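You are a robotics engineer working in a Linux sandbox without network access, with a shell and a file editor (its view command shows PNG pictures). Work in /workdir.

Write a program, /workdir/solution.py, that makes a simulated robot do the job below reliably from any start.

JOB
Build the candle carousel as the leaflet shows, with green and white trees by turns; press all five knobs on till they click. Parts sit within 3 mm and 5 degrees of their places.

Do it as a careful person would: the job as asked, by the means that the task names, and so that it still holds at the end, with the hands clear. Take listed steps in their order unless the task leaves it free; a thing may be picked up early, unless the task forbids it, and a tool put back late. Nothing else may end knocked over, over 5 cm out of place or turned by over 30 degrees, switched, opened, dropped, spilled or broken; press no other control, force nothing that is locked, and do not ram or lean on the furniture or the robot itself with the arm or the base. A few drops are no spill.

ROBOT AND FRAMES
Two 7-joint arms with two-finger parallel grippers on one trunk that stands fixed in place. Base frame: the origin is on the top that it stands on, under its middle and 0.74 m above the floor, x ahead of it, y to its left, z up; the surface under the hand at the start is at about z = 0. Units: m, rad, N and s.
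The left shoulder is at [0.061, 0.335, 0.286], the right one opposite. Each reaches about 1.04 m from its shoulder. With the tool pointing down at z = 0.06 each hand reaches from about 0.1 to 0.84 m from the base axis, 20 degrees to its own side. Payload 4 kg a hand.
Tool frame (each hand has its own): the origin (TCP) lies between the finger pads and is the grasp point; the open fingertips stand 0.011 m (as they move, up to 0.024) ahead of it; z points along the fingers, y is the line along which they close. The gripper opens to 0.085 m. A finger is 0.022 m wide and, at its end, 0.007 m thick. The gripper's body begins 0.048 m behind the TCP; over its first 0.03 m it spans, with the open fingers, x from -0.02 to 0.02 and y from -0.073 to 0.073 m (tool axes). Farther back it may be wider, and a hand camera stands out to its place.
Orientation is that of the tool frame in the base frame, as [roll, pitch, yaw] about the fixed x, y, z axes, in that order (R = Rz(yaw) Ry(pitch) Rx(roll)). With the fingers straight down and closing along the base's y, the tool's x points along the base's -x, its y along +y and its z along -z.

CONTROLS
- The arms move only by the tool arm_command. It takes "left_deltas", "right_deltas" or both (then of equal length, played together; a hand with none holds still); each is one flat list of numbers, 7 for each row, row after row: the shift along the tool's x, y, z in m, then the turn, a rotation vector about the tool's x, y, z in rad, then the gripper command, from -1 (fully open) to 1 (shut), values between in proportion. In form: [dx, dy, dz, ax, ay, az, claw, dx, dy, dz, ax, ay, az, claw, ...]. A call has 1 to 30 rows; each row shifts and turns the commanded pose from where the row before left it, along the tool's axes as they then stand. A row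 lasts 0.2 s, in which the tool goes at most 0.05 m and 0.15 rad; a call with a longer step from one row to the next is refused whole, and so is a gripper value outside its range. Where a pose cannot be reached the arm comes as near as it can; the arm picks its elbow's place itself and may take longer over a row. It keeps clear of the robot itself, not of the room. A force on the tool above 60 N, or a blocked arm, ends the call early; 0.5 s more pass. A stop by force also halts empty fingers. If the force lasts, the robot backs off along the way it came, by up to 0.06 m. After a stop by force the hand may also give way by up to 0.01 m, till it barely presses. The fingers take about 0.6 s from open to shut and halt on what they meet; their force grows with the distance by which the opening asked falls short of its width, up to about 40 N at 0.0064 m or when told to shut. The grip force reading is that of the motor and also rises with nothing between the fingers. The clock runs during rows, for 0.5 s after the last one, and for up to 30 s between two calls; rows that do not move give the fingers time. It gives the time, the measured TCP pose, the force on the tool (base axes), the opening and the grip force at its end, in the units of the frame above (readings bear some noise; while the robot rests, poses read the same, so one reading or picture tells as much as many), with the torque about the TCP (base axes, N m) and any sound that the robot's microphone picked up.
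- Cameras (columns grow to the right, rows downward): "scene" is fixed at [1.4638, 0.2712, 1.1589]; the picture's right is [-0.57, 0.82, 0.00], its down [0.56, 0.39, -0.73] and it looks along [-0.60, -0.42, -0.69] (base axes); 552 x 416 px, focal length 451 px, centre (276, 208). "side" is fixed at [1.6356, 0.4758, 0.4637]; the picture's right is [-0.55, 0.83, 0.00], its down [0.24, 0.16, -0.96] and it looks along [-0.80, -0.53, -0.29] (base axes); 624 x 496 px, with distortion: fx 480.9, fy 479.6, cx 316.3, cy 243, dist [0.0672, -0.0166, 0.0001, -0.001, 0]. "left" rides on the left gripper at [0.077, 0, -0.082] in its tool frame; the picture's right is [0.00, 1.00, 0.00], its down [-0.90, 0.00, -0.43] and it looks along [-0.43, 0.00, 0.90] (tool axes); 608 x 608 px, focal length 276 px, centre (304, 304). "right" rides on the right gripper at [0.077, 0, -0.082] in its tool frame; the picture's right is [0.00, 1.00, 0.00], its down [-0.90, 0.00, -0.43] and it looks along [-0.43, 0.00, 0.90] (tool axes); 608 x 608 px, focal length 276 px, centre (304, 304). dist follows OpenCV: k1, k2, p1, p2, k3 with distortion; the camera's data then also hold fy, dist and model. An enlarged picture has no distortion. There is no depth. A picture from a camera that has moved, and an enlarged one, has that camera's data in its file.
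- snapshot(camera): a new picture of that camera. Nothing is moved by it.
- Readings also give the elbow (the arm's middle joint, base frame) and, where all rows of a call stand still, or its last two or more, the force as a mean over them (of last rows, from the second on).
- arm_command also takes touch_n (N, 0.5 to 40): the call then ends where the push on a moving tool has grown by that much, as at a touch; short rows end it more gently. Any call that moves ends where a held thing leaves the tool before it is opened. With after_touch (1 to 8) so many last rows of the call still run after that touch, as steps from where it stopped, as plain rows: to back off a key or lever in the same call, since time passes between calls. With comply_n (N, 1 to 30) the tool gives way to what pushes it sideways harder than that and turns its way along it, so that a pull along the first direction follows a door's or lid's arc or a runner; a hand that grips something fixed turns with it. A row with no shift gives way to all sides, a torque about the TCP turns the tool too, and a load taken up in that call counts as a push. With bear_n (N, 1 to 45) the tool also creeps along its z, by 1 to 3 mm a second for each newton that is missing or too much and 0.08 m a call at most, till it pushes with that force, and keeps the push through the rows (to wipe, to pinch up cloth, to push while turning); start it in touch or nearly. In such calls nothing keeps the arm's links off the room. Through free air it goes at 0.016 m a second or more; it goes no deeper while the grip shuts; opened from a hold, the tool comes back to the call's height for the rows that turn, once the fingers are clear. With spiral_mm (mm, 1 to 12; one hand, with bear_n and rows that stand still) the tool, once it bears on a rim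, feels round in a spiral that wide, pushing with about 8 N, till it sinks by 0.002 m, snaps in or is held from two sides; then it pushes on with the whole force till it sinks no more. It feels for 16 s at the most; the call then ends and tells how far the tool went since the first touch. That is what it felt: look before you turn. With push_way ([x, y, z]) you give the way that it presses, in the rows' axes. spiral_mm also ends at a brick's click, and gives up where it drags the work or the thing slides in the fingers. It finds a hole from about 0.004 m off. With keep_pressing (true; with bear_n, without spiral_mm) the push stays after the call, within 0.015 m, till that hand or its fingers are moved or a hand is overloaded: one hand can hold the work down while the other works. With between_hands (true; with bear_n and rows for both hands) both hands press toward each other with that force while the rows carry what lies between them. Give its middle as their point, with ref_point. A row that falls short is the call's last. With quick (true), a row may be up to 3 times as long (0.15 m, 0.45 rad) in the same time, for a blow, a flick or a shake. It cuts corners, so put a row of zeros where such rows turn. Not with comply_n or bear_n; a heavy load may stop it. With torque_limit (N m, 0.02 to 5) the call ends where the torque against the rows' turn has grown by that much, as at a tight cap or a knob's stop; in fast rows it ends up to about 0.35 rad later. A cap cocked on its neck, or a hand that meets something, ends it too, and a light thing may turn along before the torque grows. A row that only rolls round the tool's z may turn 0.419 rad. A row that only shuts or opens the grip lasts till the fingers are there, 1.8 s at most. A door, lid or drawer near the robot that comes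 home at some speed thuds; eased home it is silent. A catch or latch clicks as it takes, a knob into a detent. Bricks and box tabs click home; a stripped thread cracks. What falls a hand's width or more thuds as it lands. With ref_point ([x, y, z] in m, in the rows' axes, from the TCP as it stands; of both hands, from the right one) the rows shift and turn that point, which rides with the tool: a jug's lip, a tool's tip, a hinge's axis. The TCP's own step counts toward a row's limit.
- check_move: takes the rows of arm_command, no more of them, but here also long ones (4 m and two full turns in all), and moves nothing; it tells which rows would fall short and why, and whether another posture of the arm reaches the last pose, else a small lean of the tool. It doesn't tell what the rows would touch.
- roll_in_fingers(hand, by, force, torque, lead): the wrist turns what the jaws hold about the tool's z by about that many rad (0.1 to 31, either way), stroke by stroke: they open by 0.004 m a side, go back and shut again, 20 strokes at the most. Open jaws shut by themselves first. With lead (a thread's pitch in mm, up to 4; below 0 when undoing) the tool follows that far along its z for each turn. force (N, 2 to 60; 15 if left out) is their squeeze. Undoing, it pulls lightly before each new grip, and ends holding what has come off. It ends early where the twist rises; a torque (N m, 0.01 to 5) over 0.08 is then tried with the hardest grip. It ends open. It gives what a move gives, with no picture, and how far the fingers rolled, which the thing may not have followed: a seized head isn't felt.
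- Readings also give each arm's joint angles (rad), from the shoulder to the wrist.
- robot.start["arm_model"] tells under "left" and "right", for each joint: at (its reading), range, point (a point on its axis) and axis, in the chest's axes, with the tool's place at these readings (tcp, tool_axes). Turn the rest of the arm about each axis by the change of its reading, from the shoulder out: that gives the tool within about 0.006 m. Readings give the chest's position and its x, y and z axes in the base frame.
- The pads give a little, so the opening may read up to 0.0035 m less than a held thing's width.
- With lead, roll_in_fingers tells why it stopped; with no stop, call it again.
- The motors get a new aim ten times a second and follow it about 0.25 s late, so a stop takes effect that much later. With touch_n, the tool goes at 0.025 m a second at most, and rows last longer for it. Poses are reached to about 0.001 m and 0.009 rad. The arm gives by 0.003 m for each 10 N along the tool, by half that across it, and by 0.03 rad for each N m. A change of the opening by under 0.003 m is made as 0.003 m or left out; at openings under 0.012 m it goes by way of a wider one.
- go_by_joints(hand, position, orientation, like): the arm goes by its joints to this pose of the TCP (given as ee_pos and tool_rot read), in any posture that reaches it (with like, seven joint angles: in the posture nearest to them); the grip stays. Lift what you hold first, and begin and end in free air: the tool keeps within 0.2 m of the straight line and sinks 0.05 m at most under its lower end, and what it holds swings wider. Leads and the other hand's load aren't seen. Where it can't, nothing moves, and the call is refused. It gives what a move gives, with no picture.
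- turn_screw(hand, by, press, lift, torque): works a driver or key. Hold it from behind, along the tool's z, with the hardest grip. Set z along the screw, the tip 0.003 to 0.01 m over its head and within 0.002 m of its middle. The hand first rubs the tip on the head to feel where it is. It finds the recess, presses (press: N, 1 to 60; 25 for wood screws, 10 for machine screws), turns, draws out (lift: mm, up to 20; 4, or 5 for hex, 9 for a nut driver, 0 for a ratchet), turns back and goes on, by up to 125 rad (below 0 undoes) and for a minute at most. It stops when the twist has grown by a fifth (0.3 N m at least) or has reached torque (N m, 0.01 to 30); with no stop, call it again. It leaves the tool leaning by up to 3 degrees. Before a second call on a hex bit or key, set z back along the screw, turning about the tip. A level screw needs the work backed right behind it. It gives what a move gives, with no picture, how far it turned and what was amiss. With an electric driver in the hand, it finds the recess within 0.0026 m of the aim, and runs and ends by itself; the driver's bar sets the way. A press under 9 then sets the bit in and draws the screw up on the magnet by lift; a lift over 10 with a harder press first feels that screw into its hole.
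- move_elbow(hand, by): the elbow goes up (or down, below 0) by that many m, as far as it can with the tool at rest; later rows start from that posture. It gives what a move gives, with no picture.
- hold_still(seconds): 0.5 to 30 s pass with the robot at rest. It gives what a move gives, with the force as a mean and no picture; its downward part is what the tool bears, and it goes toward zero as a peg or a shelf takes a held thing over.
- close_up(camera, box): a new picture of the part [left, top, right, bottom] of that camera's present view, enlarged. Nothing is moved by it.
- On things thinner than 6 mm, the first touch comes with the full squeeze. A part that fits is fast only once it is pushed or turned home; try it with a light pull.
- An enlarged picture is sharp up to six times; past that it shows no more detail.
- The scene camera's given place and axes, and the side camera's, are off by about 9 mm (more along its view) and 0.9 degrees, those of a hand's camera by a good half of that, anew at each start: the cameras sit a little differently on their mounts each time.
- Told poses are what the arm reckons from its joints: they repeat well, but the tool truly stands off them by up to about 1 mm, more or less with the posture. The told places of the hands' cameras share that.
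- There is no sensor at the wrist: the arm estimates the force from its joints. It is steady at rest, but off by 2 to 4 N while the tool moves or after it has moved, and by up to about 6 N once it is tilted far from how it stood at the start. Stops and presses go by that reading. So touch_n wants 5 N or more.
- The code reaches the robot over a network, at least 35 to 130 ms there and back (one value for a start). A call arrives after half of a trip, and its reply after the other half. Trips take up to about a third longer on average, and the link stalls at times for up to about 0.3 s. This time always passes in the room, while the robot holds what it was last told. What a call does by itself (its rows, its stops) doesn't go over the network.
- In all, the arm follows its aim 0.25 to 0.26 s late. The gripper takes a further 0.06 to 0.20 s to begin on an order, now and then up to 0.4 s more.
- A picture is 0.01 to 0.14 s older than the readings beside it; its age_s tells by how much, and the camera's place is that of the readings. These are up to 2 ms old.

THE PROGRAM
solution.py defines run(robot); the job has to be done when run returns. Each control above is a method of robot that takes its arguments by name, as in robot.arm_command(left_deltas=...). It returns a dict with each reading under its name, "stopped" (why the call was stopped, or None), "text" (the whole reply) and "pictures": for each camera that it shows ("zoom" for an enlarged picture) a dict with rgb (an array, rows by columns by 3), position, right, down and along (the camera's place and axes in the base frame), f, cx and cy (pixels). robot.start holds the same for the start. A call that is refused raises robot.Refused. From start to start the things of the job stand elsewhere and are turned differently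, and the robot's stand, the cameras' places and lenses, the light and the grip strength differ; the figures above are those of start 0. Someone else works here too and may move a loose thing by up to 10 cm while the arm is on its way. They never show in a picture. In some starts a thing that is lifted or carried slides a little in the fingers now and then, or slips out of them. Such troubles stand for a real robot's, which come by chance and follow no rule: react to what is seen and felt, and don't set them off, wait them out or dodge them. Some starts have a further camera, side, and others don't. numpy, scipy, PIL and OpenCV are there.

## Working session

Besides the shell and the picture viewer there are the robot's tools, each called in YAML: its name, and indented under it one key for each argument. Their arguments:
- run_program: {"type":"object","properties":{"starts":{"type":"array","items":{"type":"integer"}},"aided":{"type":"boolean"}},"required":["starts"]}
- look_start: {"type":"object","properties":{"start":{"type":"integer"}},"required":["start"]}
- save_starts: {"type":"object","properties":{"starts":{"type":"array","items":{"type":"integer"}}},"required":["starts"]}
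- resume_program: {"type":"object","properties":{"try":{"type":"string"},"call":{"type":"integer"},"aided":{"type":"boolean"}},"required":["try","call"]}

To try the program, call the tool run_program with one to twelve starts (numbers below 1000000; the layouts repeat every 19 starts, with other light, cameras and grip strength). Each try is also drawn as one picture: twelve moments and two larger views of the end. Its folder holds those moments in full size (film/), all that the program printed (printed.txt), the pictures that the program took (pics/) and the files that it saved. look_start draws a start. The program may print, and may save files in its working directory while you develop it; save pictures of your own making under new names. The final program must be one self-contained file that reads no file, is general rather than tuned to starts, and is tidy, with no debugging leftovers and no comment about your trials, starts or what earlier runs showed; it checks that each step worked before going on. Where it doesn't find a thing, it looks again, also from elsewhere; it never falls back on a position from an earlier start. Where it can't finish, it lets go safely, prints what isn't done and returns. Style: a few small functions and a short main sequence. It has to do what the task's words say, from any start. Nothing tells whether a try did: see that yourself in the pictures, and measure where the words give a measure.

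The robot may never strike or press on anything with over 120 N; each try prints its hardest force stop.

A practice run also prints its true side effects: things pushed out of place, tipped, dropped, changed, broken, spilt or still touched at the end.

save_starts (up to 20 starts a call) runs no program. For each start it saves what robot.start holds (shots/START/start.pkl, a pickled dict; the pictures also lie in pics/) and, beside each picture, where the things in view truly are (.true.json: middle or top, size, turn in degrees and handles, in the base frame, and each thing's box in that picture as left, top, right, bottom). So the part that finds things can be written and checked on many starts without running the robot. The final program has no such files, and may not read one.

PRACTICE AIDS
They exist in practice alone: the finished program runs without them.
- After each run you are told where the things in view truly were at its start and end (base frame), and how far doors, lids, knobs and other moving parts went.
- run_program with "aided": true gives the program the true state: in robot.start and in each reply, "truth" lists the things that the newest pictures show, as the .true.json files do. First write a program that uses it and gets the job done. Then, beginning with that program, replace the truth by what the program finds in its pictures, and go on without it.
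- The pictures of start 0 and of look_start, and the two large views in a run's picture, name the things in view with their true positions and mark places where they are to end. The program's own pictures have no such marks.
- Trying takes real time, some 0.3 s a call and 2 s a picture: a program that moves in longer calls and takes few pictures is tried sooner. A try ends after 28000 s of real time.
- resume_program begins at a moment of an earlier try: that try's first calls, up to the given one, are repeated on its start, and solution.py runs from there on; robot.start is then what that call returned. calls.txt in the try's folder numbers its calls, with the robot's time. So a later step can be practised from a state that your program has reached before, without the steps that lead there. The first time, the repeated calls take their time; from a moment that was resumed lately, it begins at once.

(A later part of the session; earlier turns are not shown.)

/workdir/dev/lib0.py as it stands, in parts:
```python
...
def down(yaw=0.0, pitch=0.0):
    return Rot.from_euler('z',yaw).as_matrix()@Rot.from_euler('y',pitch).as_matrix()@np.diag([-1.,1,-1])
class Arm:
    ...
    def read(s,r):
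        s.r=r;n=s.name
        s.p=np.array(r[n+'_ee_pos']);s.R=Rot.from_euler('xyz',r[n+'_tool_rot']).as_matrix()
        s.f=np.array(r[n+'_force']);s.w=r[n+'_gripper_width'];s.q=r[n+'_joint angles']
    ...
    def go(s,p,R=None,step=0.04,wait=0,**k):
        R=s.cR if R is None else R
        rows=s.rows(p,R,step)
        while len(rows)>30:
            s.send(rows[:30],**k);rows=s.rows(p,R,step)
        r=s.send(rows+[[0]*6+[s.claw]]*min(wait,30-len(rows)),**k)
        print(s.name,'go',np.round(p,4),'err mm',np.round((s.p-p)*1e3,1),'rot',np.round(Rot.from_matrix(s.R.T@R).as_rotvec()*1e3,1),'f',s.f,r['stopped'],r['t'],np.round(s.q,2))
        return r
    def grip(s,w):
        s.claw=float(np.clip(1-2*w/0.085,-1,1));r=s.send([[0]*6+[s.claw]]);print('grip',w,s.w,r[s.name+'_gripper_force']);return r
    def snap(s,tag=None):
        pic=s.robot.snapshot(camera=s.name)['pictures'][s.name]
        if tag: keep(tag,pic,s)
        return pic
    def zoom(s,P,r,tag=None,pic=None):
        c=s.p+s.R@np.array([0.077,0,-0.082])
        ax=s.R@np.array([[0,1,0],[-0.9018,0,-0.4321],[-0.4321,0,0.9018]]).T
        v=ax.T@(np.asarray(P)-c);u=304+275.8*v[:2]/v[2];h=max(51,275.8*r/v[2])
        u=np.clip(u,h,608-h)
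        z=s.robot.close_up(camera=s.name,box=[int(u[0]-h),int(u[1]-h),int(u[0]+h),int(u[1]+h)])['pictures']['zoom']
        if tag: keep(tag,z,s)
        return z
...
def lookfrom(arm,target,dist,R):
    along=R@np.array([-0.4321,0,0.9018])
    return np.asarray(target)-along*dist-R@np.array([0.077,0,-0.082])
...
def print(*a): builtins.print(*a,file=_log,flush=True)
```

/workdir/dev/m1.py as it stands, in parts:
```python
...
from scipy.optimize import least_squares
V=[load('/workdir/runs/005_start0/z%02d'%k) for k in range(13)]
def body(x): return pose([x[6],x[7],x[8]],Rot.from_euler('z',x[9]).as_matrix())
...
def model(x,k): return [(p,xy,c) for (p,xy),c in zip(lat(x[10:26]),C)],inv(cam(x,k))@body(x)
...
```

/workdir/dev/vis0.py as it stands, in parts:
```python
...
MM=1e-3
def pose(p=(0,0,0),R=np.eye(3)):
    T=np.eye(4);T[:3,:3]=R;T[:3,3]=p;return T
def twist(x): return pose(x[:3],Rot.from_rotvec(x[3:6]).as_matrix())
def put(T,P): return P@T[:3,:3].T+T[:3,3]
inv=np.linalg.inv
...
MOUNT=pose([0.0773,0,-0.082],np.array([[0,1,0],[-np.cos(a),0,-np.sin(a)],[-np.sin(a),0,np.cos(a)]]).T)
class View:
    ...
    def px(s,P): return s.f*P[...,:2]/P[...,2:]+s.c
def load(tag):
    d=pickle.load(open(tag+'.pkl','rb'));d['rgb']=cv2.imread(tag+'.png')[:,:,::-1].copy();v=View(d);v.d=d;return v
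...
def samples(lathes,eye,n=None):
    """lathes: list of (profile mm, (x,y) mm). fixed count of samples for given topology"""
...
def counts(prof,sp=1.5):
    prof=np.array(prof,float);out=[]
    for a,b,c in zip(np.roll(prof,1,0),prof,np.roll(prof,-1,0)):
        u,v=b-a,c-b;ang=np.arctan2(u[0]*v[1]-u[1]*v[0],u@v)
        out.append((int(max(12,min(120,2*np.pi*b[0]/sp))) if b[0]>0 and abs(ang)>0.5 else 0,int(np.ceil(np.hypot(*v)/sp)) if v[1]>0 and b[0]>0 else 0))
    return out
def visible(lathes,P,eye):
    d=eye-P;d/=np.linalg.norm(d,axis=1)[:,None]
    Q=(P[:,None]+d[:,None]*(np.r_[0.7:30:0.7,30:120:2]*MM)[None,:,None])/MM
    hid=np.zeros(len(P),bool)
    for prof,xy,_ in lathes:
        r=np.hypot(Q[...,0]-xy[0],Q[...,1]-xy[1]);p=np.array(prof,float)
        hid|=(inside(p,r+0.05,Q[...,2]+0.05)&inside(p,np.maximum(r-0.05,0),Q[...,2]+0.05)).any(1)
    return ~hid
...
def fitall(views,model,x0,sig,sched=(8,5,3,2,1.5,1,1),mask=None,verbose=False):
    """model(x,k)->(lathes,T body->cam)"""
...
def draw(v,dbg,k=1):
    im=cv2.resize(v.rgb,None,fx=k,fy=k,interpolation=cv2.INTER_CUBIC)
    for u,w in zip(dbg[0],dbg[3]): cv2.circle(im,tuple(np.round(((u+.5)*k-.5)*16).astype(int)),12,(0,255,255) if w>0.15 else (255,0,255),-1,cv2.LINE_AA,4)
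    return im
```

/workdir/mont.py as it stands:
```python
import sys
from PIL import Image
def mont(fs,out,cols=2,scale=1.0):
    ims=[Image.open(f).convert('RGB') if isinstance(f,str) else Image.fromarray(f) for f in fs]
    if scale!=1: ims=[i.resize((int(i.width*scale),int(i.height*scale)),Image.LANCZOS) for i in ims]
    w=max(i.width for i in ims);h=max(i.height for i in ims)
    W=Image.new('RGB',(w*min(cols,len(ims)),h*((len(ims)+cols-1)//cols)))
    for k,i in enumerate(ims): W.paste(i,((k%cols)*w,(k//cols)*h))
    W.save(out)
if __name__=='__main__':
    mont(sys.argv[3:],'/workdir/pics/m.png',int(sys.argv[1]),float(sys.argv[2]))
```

View /workdir/pics/m.png

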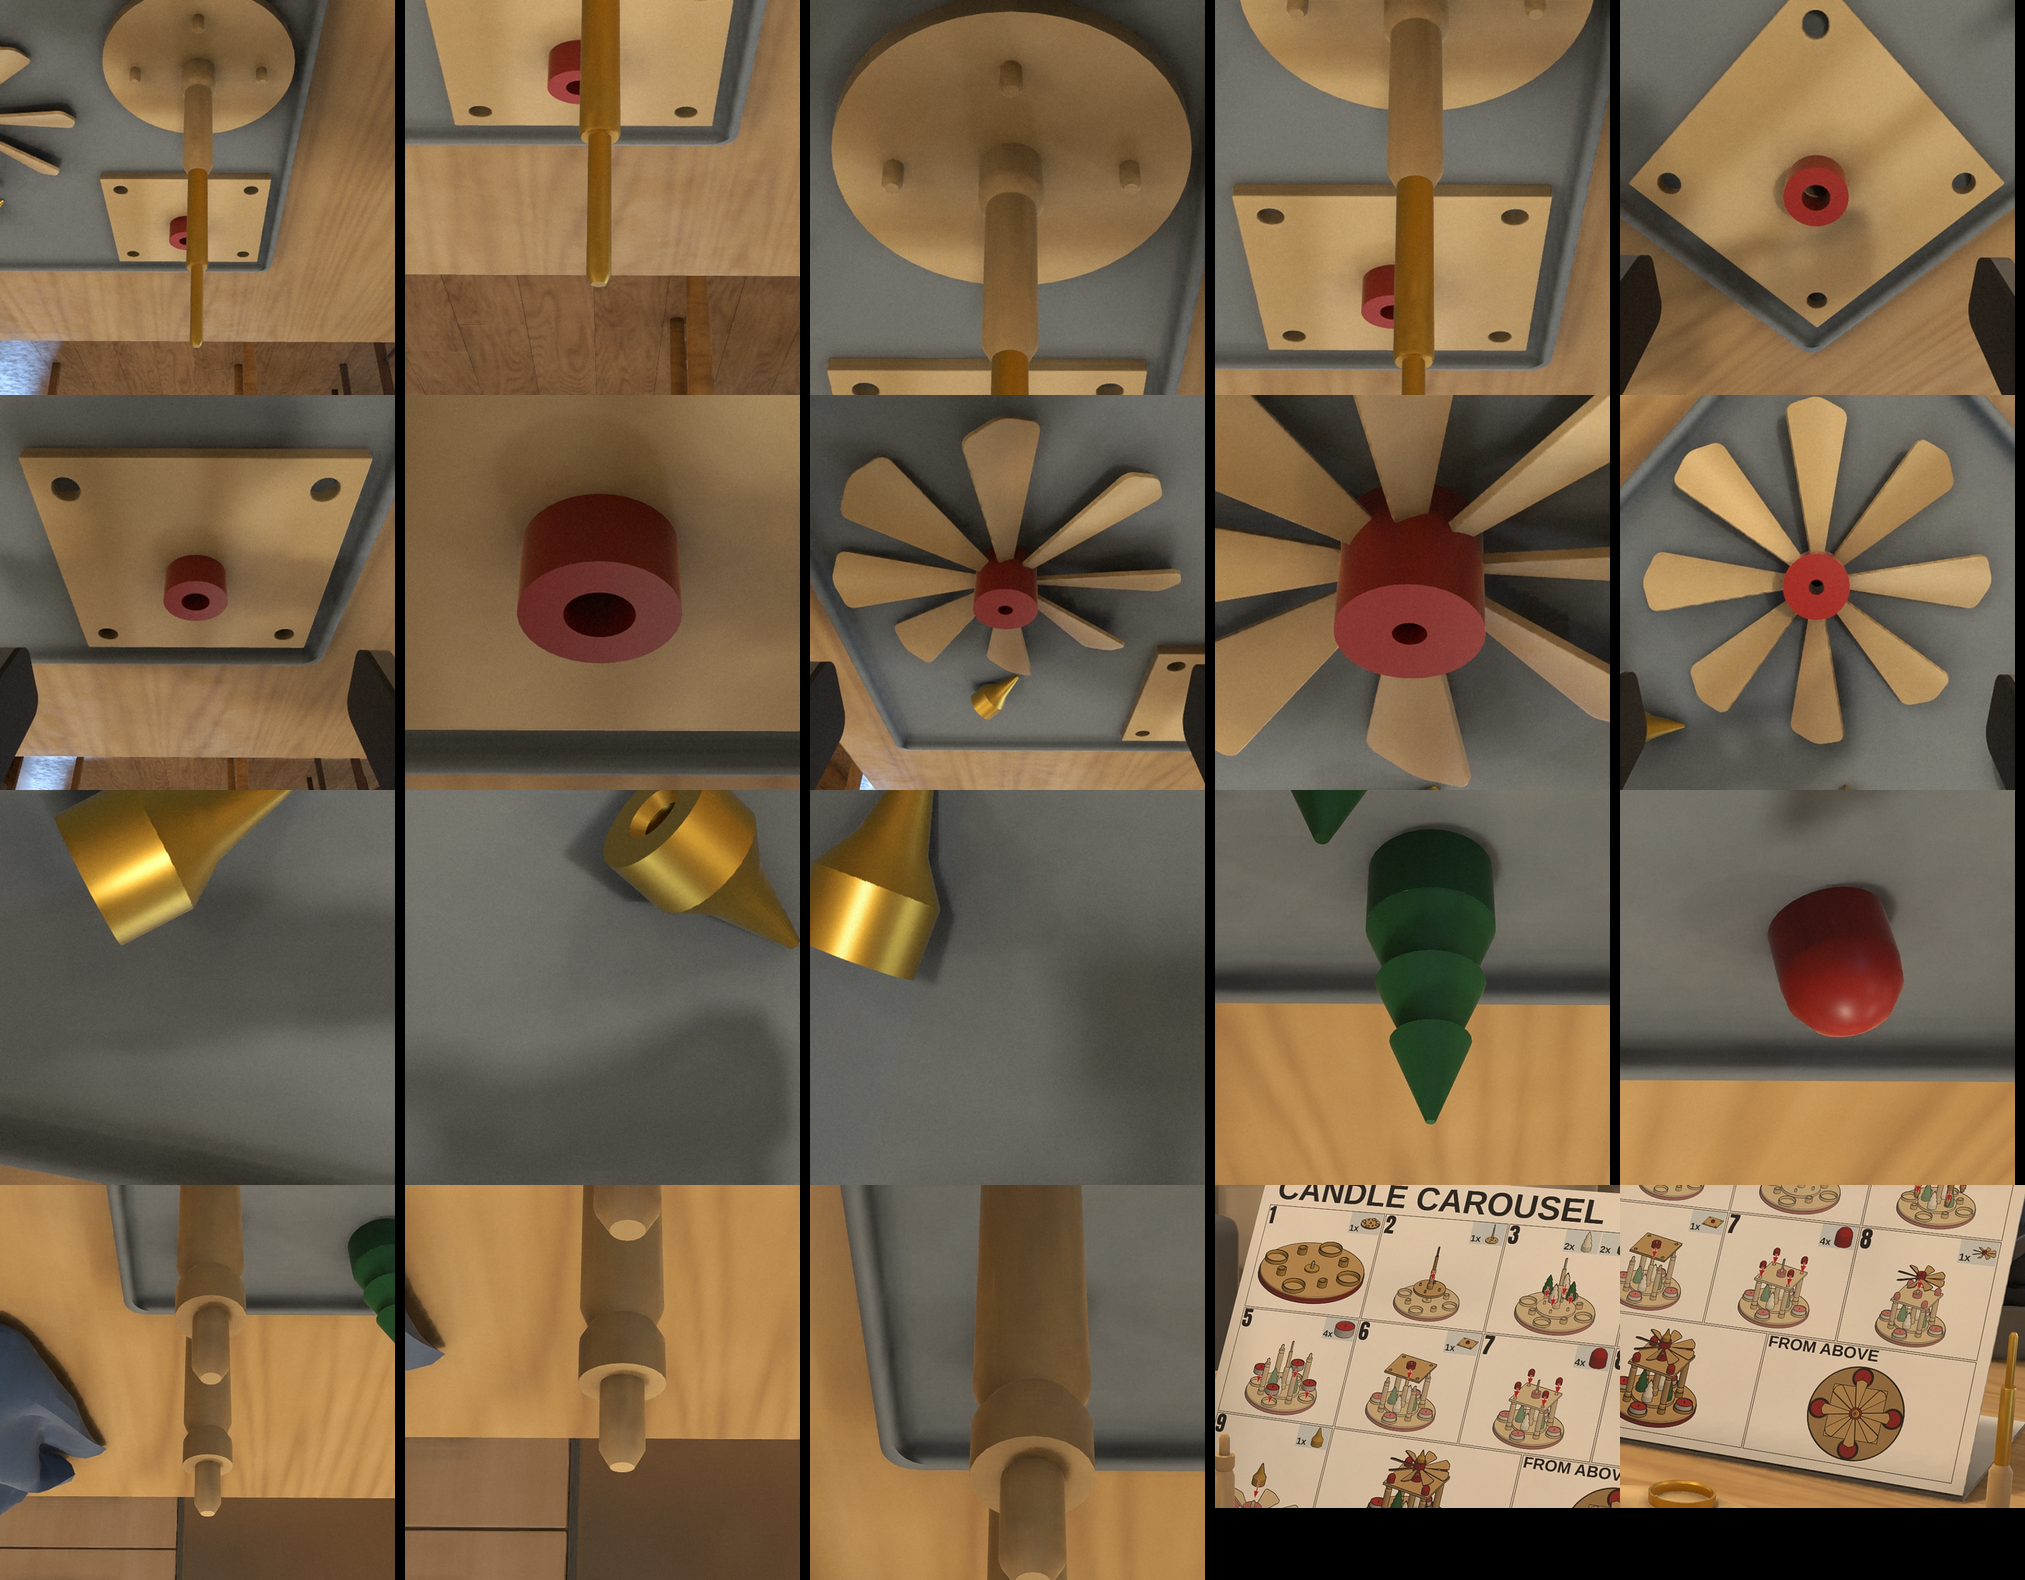

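```bash
cd /workdir; cat > dev/e7.py <<'E'
def run(robot):
    L,R=Arm(robot,'left'),Arm(robot,'right')
    def view(A,P,yaw,pitch,d,r,tag,zs=0.25):
        M=down(np.radians(yaw),np.radians(pitch));p=lookfrom(A,P,d,M)
        A.go([A.cp[0],A.cp[1],max(zs,A.cp[2])]);A.go([p[0],p[1],max(zs,p[2])],M);A.go(p,M,wait=4);A.zoom(P,r,tag)
    L.go([0.6,0.3,0.3],down(1.5))
    F=[0.705,0.312,0.016]
    view(L,F,110,-25,0.16,0.02,'fin1');view(L,F,170,15,0.15,0.02,'fin2');view(L,F,60,0,0.15,0.02,'fin3')
    L.go([0.55,0.35,0.3],down(1.5))
    R.go([0.5,-0.4,0.3],down(-1.5))
    for k,(y,p) in enumerate([(-150,-25),(-200,0)]):
        view(R,[0.54,-0.405,0.07],y,p,0.2,0.065,'pillar%d'%k);R.zoom([0.54,-0.405,0.1],0.025,'ptop%d'%k);R.zoom([0.54,-0.405,0.015],0.025,'pbot%d'%k)
    R.go([0.5,-0.3,0.3],down(-1.57))
    R.go([0.5,-0.1,0.32],down(-np.pi/2))
    Mc=down(-np.pi/2,np.radians(-64.4));c=np.array([0.5,-0.1,0.42])
    L.go([0.5,0.35,0.45],down(0.5))
    robot.go_by_joints(hand='left',position=[0.5,0.35,0.45],orientation=list(Rot.from_matrix(Mc).as_euler('xyz')))
    L.read(robot.hold_still(seconds=0.5));L.cp,L.cR=L.p,L.R
    L.go(lookfrom(L,c,0.42,Mc),Mc,wait=4)
    for tag,yaw,w in [('h0',-90,0.085),('h1',-90,0.04),('h2',-90,0.015),('h3',0,0.015)]:
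        R.go(R.cp,down(np.radians(yaw)));R.grip(w);R.go(R.cp,wait=4);z=L.zoom(c,0.15,tag);pickle.dump((R.p,R.R,R.w),open(tag+'_r.pkl','wb'));R.snap(tag+'own')
E
cat dev/lib0.py dev/e7.py > solution.py
cat > dev/m2.py <<'E'
import sys;sys.path[:0]=['/workdir','/workdir/dev']
from vis0 import *
from mont import mont
V=[load('/workdir/runs/008_start0/z%02d'%k) for k in (0,1,2,3,4)]
mont([v.rgb for v in V],'/workdir/pics/m.png',3,.7)
E
python3 dev/m2.py
```

```text
(no output)
```

run_program:
  starts: [0]

```text
start 0: the program ran to its end; ended at 87 s after 53 calls; force stops 0; side effects: none; picture: runs/009_start0/film.png
truly, at the start (base frame, m): carousel base middle [0.624, -0.03, 0.017], turned 93.0 degrees; carousel turntable middle [0.545, 0.173, 0.084], turned 0.0 degrees; wooden tree middle [0.607, -0.405, 0.033], turned 0.0 degrees; carousel pillar middle [0.54, -0.405, 0.063], turned 0.0 degrees; carousel candle middle [0.74, -0.405, 0.015], turned 0.0 degrees; wooden tree middle [0.577, -0.275, 0.033], turned -51.0 degrees; carousel pillar middle [0.54, -0.338, 0.063], turned 0.0 degrees; carousel candle middle [0.74, -0.338, 0.015], turned 0.0 degrees; wooden tree middle [0.595, -0.341, 0.033], turned 171.0 degrees; carousel pillar middle [0.54, -0.272, 0.063], turned 0.0 degrees; carousel candle middle [0.74, -0.272, 0.015], turned 0.0 degrees; wooden tree middle [0.636, -0.246, 0.033], turned -103.0 degrees; carousel pillar middle [0.54, -0.205, 0.063], turned 0.0 degrees; carousel candle middle [0.74, -0.205, 0.015], turned 0.0 degrees; carousel roof middle [0.554, 0.327, 0.016], turned 90.0 degrees; carousel fan middle [0.69, 0.21, 0.018], turned 0.0 degrees
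truly, at the end (base frame, m): carousel base middle [0.624, -0.03, 0.017], turned 93.0 degrees; carousel turntable middle [0.545, 0.173, 0.084], turned 0.0 degrees; wooden tree middle [0.607, -0.405, 0.033], turned 0.0 degrees; carousel pillar middle [0.54, -0.405, 0.063], turned 0.0 degrees; carousel candle middle [0.74, -0.405, 0.015], turned 0.0 degrees; wooden tree middle [0.577, -0.275, 0.033], turned -51.0 degrees; carousel pillar middle [0.54, -0.338, 0.063], turned 0.0 degrees; carousel candle middle [0.74, -0.338, 0.015], turned 0.0 degrees; wooden tree middle [0.595, -0.341, 0.033], turned 171.0 degrees; carousel pillar middle [0.54, -0.272, 0.063], turned 0.0 degrees; carousel candle middle [0.74, -0.272, 0.015], turned 0.0 degrees; wooden tree middle [0.636, -0.246, 0.033], turned -103.0 degrees; carousel pillar middle [0.54, -0.205, 0.063], turned 0.0 degrees; carousel candle middle [0.74, -0.205, 0.015], turned 0.0 degrees; carousel roof middle [0.554, 0.327, 0.016], turned 90.0 degrees; carousel fan middle [0.69, 0.21, 0.018], turned 0.0 degrees
```

```bash
cd /workdir/runs/009_start0; grep -A1 RESET log.txt | cut -c1-190;  python3 ../../mont.py 4 0.8 h{0,1,2,3}.png fin{1,2}.png pillar0.png pbot0.png
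```

```text
RESET None
left go [0.7116 0.294  0.25  ] err mm [-16.7   0.8   5.7] rot [-13.7 -56.9 -61.2] f [0.7 2.2 0.7] None 5.6 [0.22 1.13 0.14 0.18 0.23 2.   1.21]
--
RESET None
left go [0.7116 0.294  0.25  ] err mm [  2.    0.2 -59.1] rot [-14.9  -7.3   1.6] f [0.1 2.8 0.8] None 13.8 [ 0.26  1.3   1.93  0.04 -1.5   2.05  1.15]
```

View /workdir/pics/m.png

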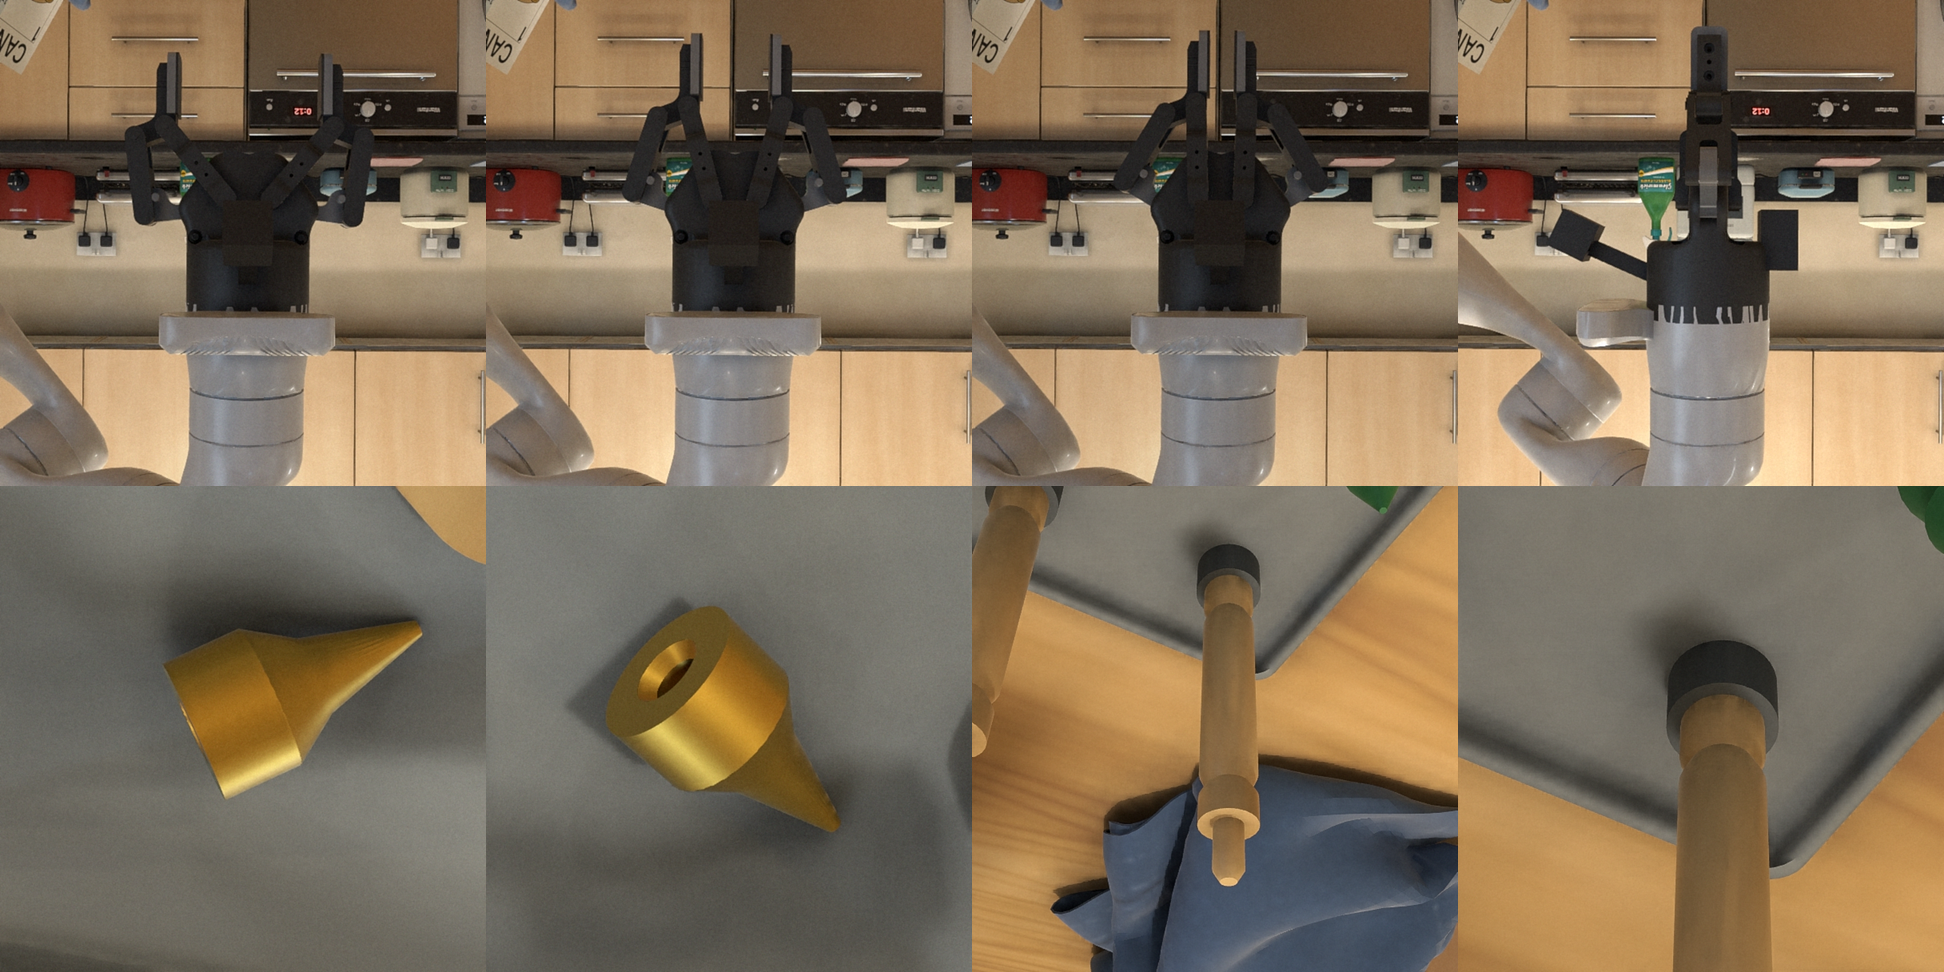

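```bash
cd /workdir; cat >> dev/vis0.py <<'E'

def edgemaps(v):
    lab=cv2.GaussianBlur(v.lab,(0,0),1.0);gx,gy=cv2.Sobel(lab,-1,1,0,scale=1/8),cv2.Sobel(lab,-1,0,1,scale=1/8)
    xx,xy,yy=(gx*gx).sum(2),(gx*gy).sum(2),(gy*gy).sum(2)
    G=[np.sqrt(np.maximum(xx*np.cos(a)**2+xy*np.sin(2*a)+yy*np.sin(a)**2,0)) for a in np.arange(8)*np.pi/8]
    G=[np.maximum(G[k]-G[(k+4)%8],0) for k in range(8)]
    return [(g/(g+1.5)).astype(np.float32) for g in G]
def coarse(v,model,x0,sig,k=0):
    rg=np.random.default_rng(0);x0=np.array(x0,float);sig=np.array(sig,float)
    la,T=model(x0,k);eye=inv(T)[:3,3];P,N,ok=samples(la,eye);ok[ok]=visible(la,P[ok],eye);i=np.flatnonzero(ok);i=rg.permutation(i)[:250];P=P[i]
    u=v.px(put(T,P));n=(N[i]@T[:3,:3].T)[:,:2];o=np.round(np.arctan2(n[:,1],n[:,0])/np.pi*8).astype(int)%8
    J=np.array([(v.px(put(model(x0+np.eye(len(x0))[j]*sig*1e-3,k)[1],P))-u)*1e3 for j in range(len(x0))])
    G=edgemaps(v);spread=np.sqrt((J**2).sum(0).mean());Z=rg.normal(size=(4000,len(x0)))*1.2
    for b in (spread/8,spread/16,spread/40,1):
        b=max(b,1);M=np.array([cv2.GaussianBlur(g,(0,0),b) for g in G]);q=np.clip(np.round(u+np.tensordot(Z,J,1)).astype(int),0,607)
        s=M[o,q[...,1],q[...,0]].mean(1);s=s/s.max()-0.004*(Z**2).sum(1);best=Z[np.argsort(-s)[:60]]
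        Z=np.vstack([best,np.repeat(best,30,0)+rg.normal(size=(1800,len(x0)))*np.minimum(0.5,b/np.sqrt((J**2).mean((1,2))+1e-9))])
    return x0+best[0]*sig
def mask(v,k,u,Pc):
    d=cv2.dilate((v.rgb.max(2)<45).astype(np.uint8),np.ones((9,9)));ui=np.clip(u.astype(int),0,607);return d[ui[:,1],ui[:,0]]==0
def baselat(g=(15,101,78.8,22.4,20.7,23,63.64,8.85,6.4,28,14,19,2.9,34,1.5,31)):
    H,Rw,rc,ro,ri,rh,sc,so,si,sh,dr,dh,pr,ph,pt,pc=g
    L=[([(0,0),(Rw,0),(Rw,H),(dr,H),(dr,dh),(pr,dh),(pr,pc),(pt,ph),(0,ph)],(0,0))]
    for k in range(4):
        a=k*np.pi/2
        L.append(([(ri,H),(ro,H),(ro,rh),(ri,rh)],(rc*np.cos(a),rc*np.sin(a))))
        a+=np.pi/4
        L.append(([(si,H),(so,H),(so,sh),(si,sh)],(sc*np.cos(a),sc*np.sin(a))))
    return L
E
cat > dev/m2.py <<'E'
import sys;sys.path[:0]=['/workdir','/workdir/dev']
from vis0 import *
from mont import mont
from scipy.optimize import least_squares
C=[counts(p,2.5) for p,_ in baselat()];C[0][1]=(0,0);LA=[(p,xy,c) for (p,xy),c in zip(baselat(),C)]
def body(x): return pose([x[6],x[7],x[8]],Rot.from_euler('z',x[9]).as_matrix())
out={}
for name,V in (('left',[load('/workdir/runs/008_start0/z%02d'%k) for k in (0,1,2,3,4)]),('right',[load('/workdir/runs/005_start0/z%02d'%k) for k in range(13)])):
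    def cam(x,k): return V[k].tool@MOUNT@twist(x)
    x0=np.r_[np.zeros(6),0.624,-0.03,0,0.056];Ts=[]
    for k,v in enumerate(V):
        m=lambda y,_:(LA,inv(cam(x0,k))@body(x0+np.r_[np.zeros(6),y]))
        y=coarse(v,m,np.zeros(4),[.005,.005,.004,.02]);y,s,d=fitall([v],m,y,[.005,.005,.004,.02],sched=(2,1),mask=mask);Ts.append(m(y,0)[1]);print(k,y*1e3,d[0][3].mean())
    P=np.array([[.08,0,0],[0,.08,0],[-.08,0,0],[0,-.08,0]])
    r=least_squares(lambda x:np.r_[np.concatenate([(put(inv(cam(x,k))@body(x),P)-put(Ts[k],P)).ravel() for k in range(len(V))])/.001,x[3:6]/.01,x[8]/.0003],x0,x_scale=1e-3)
    x,s,dbg=fitall(V,lambda x,k:(LA,inv(cam(x,k))@body(x)),r.x,[.005]*3+[.01]*3+[.003,.003,.002,.02],sched=(3,2,1.5,1,1),mask=mask)
    print(name,r.x*1e3,x*1e3,s*1e3,[d[3].mean().round(2) for d in dbg]);out[name]=twist(x)
pickle.dump(out,open('/workdir/dev/cal0.pkl','wb'))
E
time python3 dev/m2.py | cut -c1-420
```

```text
0 [-4.234 -3.598 -0.167 -0.403] 0.35326222051760164
1 [-4.096 -3.674 -1.701  1.501] 0.2869847784900648
2 [ 3.95  -3.513  0.011  0.18 ] 0.3636577573647516
3 [ 4.914 -0.072  0.779 -2.29 ] 0.47445726034356606
4 [ 3.29   4.922 -0.197 -1.047] 0.389702033375065
left [  1.05    5.159   2.329   0.029  -3.745   3.567 623.563 -29.643  -0.032  50.82 ] [  3.195   5.746   2.378   2.66  -13.392   3.276 623.663 -29.508  -0.078  48.478] [0.095 0.136 0.109 0.44  0.43  1.207 0.017 0.016 0.111 1.246] [np.float64(0.38), np.float64(0.31), np.float64(0.37), np.float64(0.46), np.float64(0.44)]
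0 [ 1.138 -3.517 -3.603  1.431] 0.4049304094577839
1 [ 0.849 -3.726 -4.051  1.507] 0.41854822884076887
2 [ 2.136 -3.552 -3.253 -0.38 ] 0.4656900436646944
3 [ 2.659 -4.024 -2.894 -1.233] 0.48834712005667263
4 [-1.768 -3.628 -3.655  1.44 ] 0.39471135230099885
5 [-3.93  -1.717 -3.504  1.745] 0.3702080681275805
6 [ 3.105 -1.464 -3.475  0.329] 0.4154494324695831
7 [ 2.553  1.437 -3.688  0.112] 0.456652411894408
8 [ 0.827  3.145 -3.617 -0.102] 0.42681432798027924
9 [-2.293  2.84  -3.444  0.744] 0.41915266223622305
10 [-2.703  3.674 -3.776  0.072] 0.47153927622233904
11 [-1.119  2.589 -3.57   2.671] 0.3560297983028474
12 [ 1.757  1.718 -3.63   0.668] 0.38197769514880614
right [ -2.657   2.967  -2.731  -0.071  -2.887   3.831 623.487 -30.32    0.073  52.102] [ -1.326   3.957  -3.655   2.512  -8.643  -3.287 623.453 -30.353   0.962  57.624] [0.079 0.078 0.056 0.281 0.353 0.917 0.01  0.009 0.054 0.964] [np.float64(0.42), np.float64(0.39), np.float64(0.47), np.float64(0.48), np.float64(0.4), np.float64(0.36), np.float64(0.41), np.float64(0.42), np.float64(0.45), np.float64(0.42), np.float
real	0m11.685s
user	0m14.027s
sys	0m0.575s
```

```bash
cd /workdir; cat > dev/m3.py <<'E'
import sys;sys.path[:0]=['/workdir','/workdir/dev']
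from vis0 import *
from mont import mont
CAL=pickle.load(open('/workdir/dev/cal0.pkl','rb'))
def ld(run,tag,h):
    v=load(f'/workdir/runs/{run}_start0/{tag}');v.cam=v.tool@MOUNT@CAL[h];v.cam[2,3]-=0.00096 if h=='right' else 0;return v
def ortho(v,P,w,z0,z1,k):
    P=np.array(P);d=v.cam[:3,3]-P;s=np.array([-d[1],d[0],0]);s/=np.linalg.norm(s)
    a,z=np.meshgrid(np.arange(-w,w,1/k),np.arange(z1,z0,-1/k));Q=P+(a[...,None]*s+z[...,None]*[0,0,1])*MM
    u=v.px(put(inv(v.cam),Q)).astype(np.float32);im=cv2.remap(v.rgb,u[...,0],u[...,1],cv2.INTER_CUBIC)
    for zz in range(int(np.ceil(z0/5))*5,int(z1),5):
        y=int((z1-zz)*k);cv2.line(im,(0,y),(14,y),(0,255,255),1);cv2.line(im,(im.shape[1]-14,y),(im.shape[1],y),(0,255,255),1)
        if zz%10==0:cv2.putText(im,str(zz),(16,y+4),0,.45,(0,255,255),1)
    for aa in range(-int(w/5)*5,int(w),5): cv2.line(im,(int((aa+w)*k),0),(int((aa+w)*k),10),(0,255,255),1)
    return im
if __name__=='__main__':
    ims=[ortho(ld('008','tt0','left'),[0.545,0.173,0.006],20,-10,165,5),ortho(ld('009','pillar0','right'),[0.54,-0.405,0.007],15,-5,120,7),ortho(ld('008','tree0','right'),[0.6067,-0.405,0.006],18,-10,60,12.5),ortho(ld('008','knob0','right'),[0.6733,-0.405,0.006],14,-15,35,17)]
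    im=np.hstack([np.pad(i,((0,880-len(i)),(0,5),(0,0))) for i in ims]);cv2.imwrite('/workdir/pics/m.png',im[:,:,::-1])
E
python3 dev/m3.py
```

```text
(no output)
```

View /workdir/pics/m.png

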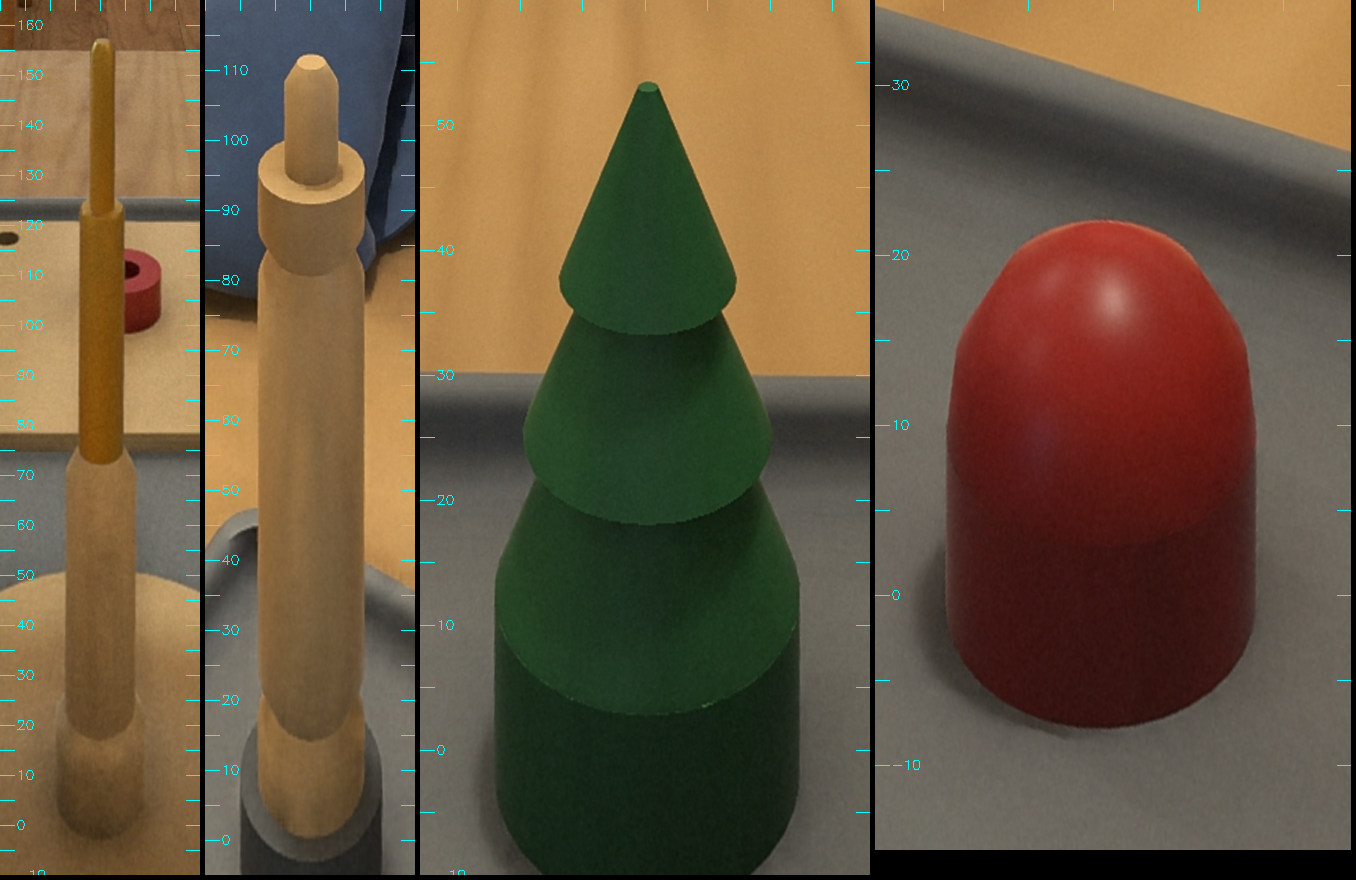

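```bash
cd /workdir; cat > dev/m4.py <<'E'
from m3 import *
def job(name,views,P,g0,f,R0=np.eye(3),tilt=1e-5,yaw=1e-5,sp=1.0,sched=(6,4,3,2,2,1.5,1,1),sg=1.0,extra=None):
    C=[counts(p,sp) for p,_ in f(np.array(g0,float))]
    if extra: extra(C)
    def model(x,k): return [(p,xy,c) for (p,xy),c in zip(f(x[6:]),C)],inv(views[k].cam)@pose(np.array(P)+x[:3],Rot.from_rotvec(x[3:6]).as_matrix()@R0)
    x0=np.r_[np.zeros(6),g0];s6=[.003,.003,.0003 if tilt<1e-3 else .002,tilt,tilt,yaw]
    y=coarse(views[0],lambda y,k:model(np.r_[y,g0],0),np.zeros(6),s6);x0[:6]=y
    x,s,dbg=fitall(views,model,x0,np.r_[s6,[sg]*len(g0)],sched=sched)
    print(name,x[:6]*1e3);print('  ',np.round(x[6:],2).tolist());print('  ',np.round(s[6:],2).tolist())
    return [draw(v,d) for v,d in zip(views,dbg)]
ims=[]
ims+=job('tree',[ld('008','tree%d'%k,'right') for k in (0,1)],[0.6067,-0.405,0.006],[12,12,7,25,10,4.5,37.5,7,.8,53],lambda g:[([(0,0),(g[0],0),(g[0],g[1]),(g[2],g[3]),(g[4],g[3]),(g[5],g[6]),(g[7],g[6]),(g[8],g[9]),(0,g[9])],(0,0))],extra=lambda C:C[0].__setitem__(2,(60,C[0][2][1])))[:1]
ims+=job('knob',[ld('008','knob%d'%k,'right') for k in (0,1)],[0.6733,-0.405,0.006],[9,10,8,15,5,19,21],lambda g:[([(0,0),(g[0],0),(g[0],g[1]),(g[2],g[3]),(g[4],g[5]),(0.3,g[6]),(0,g[6])],(0,0))],sp=.5,extra=lambda C:C[0].__setitem__(5,(0,0)),sched=(12,8,6,4,3,2,2))[:1]
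ims+=job('candle',[ld('008','candle%d'%k,'right') for k in (0,1)],[0.74,-0.405,0.006],[19,17,18.4,15.5,18,1],lambda g:[([(0,0),(g[4],0),(g[0],g[5]),(g[0],g[1]),(g[2],g[1]),(g[2],g[3]),(0,g[3])],(0,0))])[:1]
ims+=job('pillar',[ld('009',t,'right') for t in ('pillar0','pillar1','ptop0','ptop1','pbot0')],[0.54,-0.405,0.007],[7.5,10,18,6,21,24,80,83,86,95.5,3.8,108,2,111,10,10],lambda g:[([(0,-1),(g[14],-1),(g[14],g[15]),(g[0],g[15]),(g[0],g[2]),(g[3],g[4]),(g[0],g[5]),(g[0],g[6]),(g[3],g[7]),(g[0],g[8]),(g[0],g[9]),(g[10],g[9]),(g[10],g[11]),(g[12],g[13]),(0,g[13])],(0,0))])[:3:2]
ims+=job('tt',[ld('008','tt%d'%t,'left') for t in (0,1,2,3,4,5,6)],[0.545,0.173,0.006],[50,6,8.5,18,7,24,70,4.2,74,122,2.4,153,1.3,156,33,2.7,13,1.7,15],lambda g:[([(0,0),(g[0],0),(g[0],g[1]),(g[2],g[1]),(g[2],g[3]),(g[4],g[5]),(g[4],g[6]),(g[7],g[8]),(g[7],g[9]),(g[10],g[9]),(g[10],g[11]),(g[12],g[13]),(0,g[13])],(0,0))]+[([(0,g[1]),(g[15],g[1]),(g[15],g[16]),(g[17],g[18]),(0,g[18])],(g[14]*np.cos(a),g[14]*np.sin(a))) for a in np.arange(4)*np.pi/2],yaw=0.01)[1:3]
ims+=job('roof',[ld('008','roof%d'%t,'left') for t in (0,1,2)],[0.554,0.327,0.006],[12,6,20,5,45,4.8],lambda g:[([(g[3],g[1]),(g[0],g[1]),(g[0],g[2]),(g[3],g[2])],(0,0))]+[([(g[5],g[1]-.5),(g[5]+.5,g[1]-.5),(g[5]+.5,g[1]),(g[5],g[1])],(g[4]*a,g[4]*b)) for a in (1,-1) for b in (1,-1)],yaw=.01,extra=lambda C:[c.__setitem__(slice(0,3),[(0,0)]*3) for c in C[1:]])[1:2]
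ims+=job('fan',[ld('008','fan%d'%t,'left') for t in (1,3)],[0.69,0.21,0.006],[12,24,2.8],lambda g:[([(g[2],0),(g[0],0),(g[0],g[1]),(g[2],g[1])],(0,0))],sched=(12,8,6,4,3,2,2))[:1]
mont(ims,'/workdir/pics/m.png',3,0.9)
E
cd dev; time python3 m4.py
```

```text
tree [-0.17  -0.355 -0.331  0.    -0.005 -0.002]
   [12.2, 13.47, 7.09, 25.72, 9.97, 4.57, 37.94, 7.1, 0.81, 53.23]
   [0.03, 0.18, 0.18, 0.18, 0.03, 0.1, 0.18, 0.03, 0.04, 0.18]
knob [ 0.346  0.876  0.392 -0.006 -0.003  0.005]
   [9.03, 9.96, 8.48, 14.18, 6.0, 18.17, 21.0]
   [0.05, 0.65, 0.11, 0.29, 0.13, 0.15, 1.0]
candle [ 1.383 -0.005  0.339 -0.005 -0.002 -0.007]
   [19.19, 16.81, 18.49, 15.02, 18.01, 0.59]
   [0.01, 0.27, 0.02, 0.27, 1.0, 0.27]
pillar [-0.049  0.096  0.335 -0.003 -0.004  0.003]
   [7.59, 10.0, 18.0, 5.82, 20.8, 24.45, 80.07, 82.97, 85.89, 95.76, 3.85, 107.89, 2.05, 110.94, 10.11, 9.68]
   [0.01, 1.0, 1.0, 0.29, 0.45, 0.49, 0.96, 0.54, 0.87, 0.22, 0.02, 0.24, 0.05, 0.22, 0.02, 0.23]
tt [  0.153   0.827   0.246  -0.006   0.006 -12.693]
   [50.37, 5.99, 9.06, 18.06, 7.03, 24.02, 69.74, 4.48, 74.7, 122.64, 2.47, 152.76, 1.49, 156.31, 33.22, 2.98, 13.36, 1.95, 14.55]
   [0.02, 0.19, 0.06, 0.78, 0.02, 0.74, 0.22, 0.01, 0.2, 0.2, 0.02, 0.52, 0.06, 0.2, 0.04, 0.04, 0.43, 0.05, 0.21]
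roof [ -0.418   0.563   0.175  -0.002  -0.001 -12.575]
   [13.11, 5.64, 19.89, 5.73, 45.08, 5.02]
   [0.02, 0.28, 0.28, 0.03, 0.03, 0.03]
fan [-0.362  0.532  0.272  0.005 -0.003  0.004]
   [13.11, 24.13, 3.03]
   [0.02, 0.19, 0.06]
real	0m8.274s
user	0m10.147s
sys	0m0.227s
```

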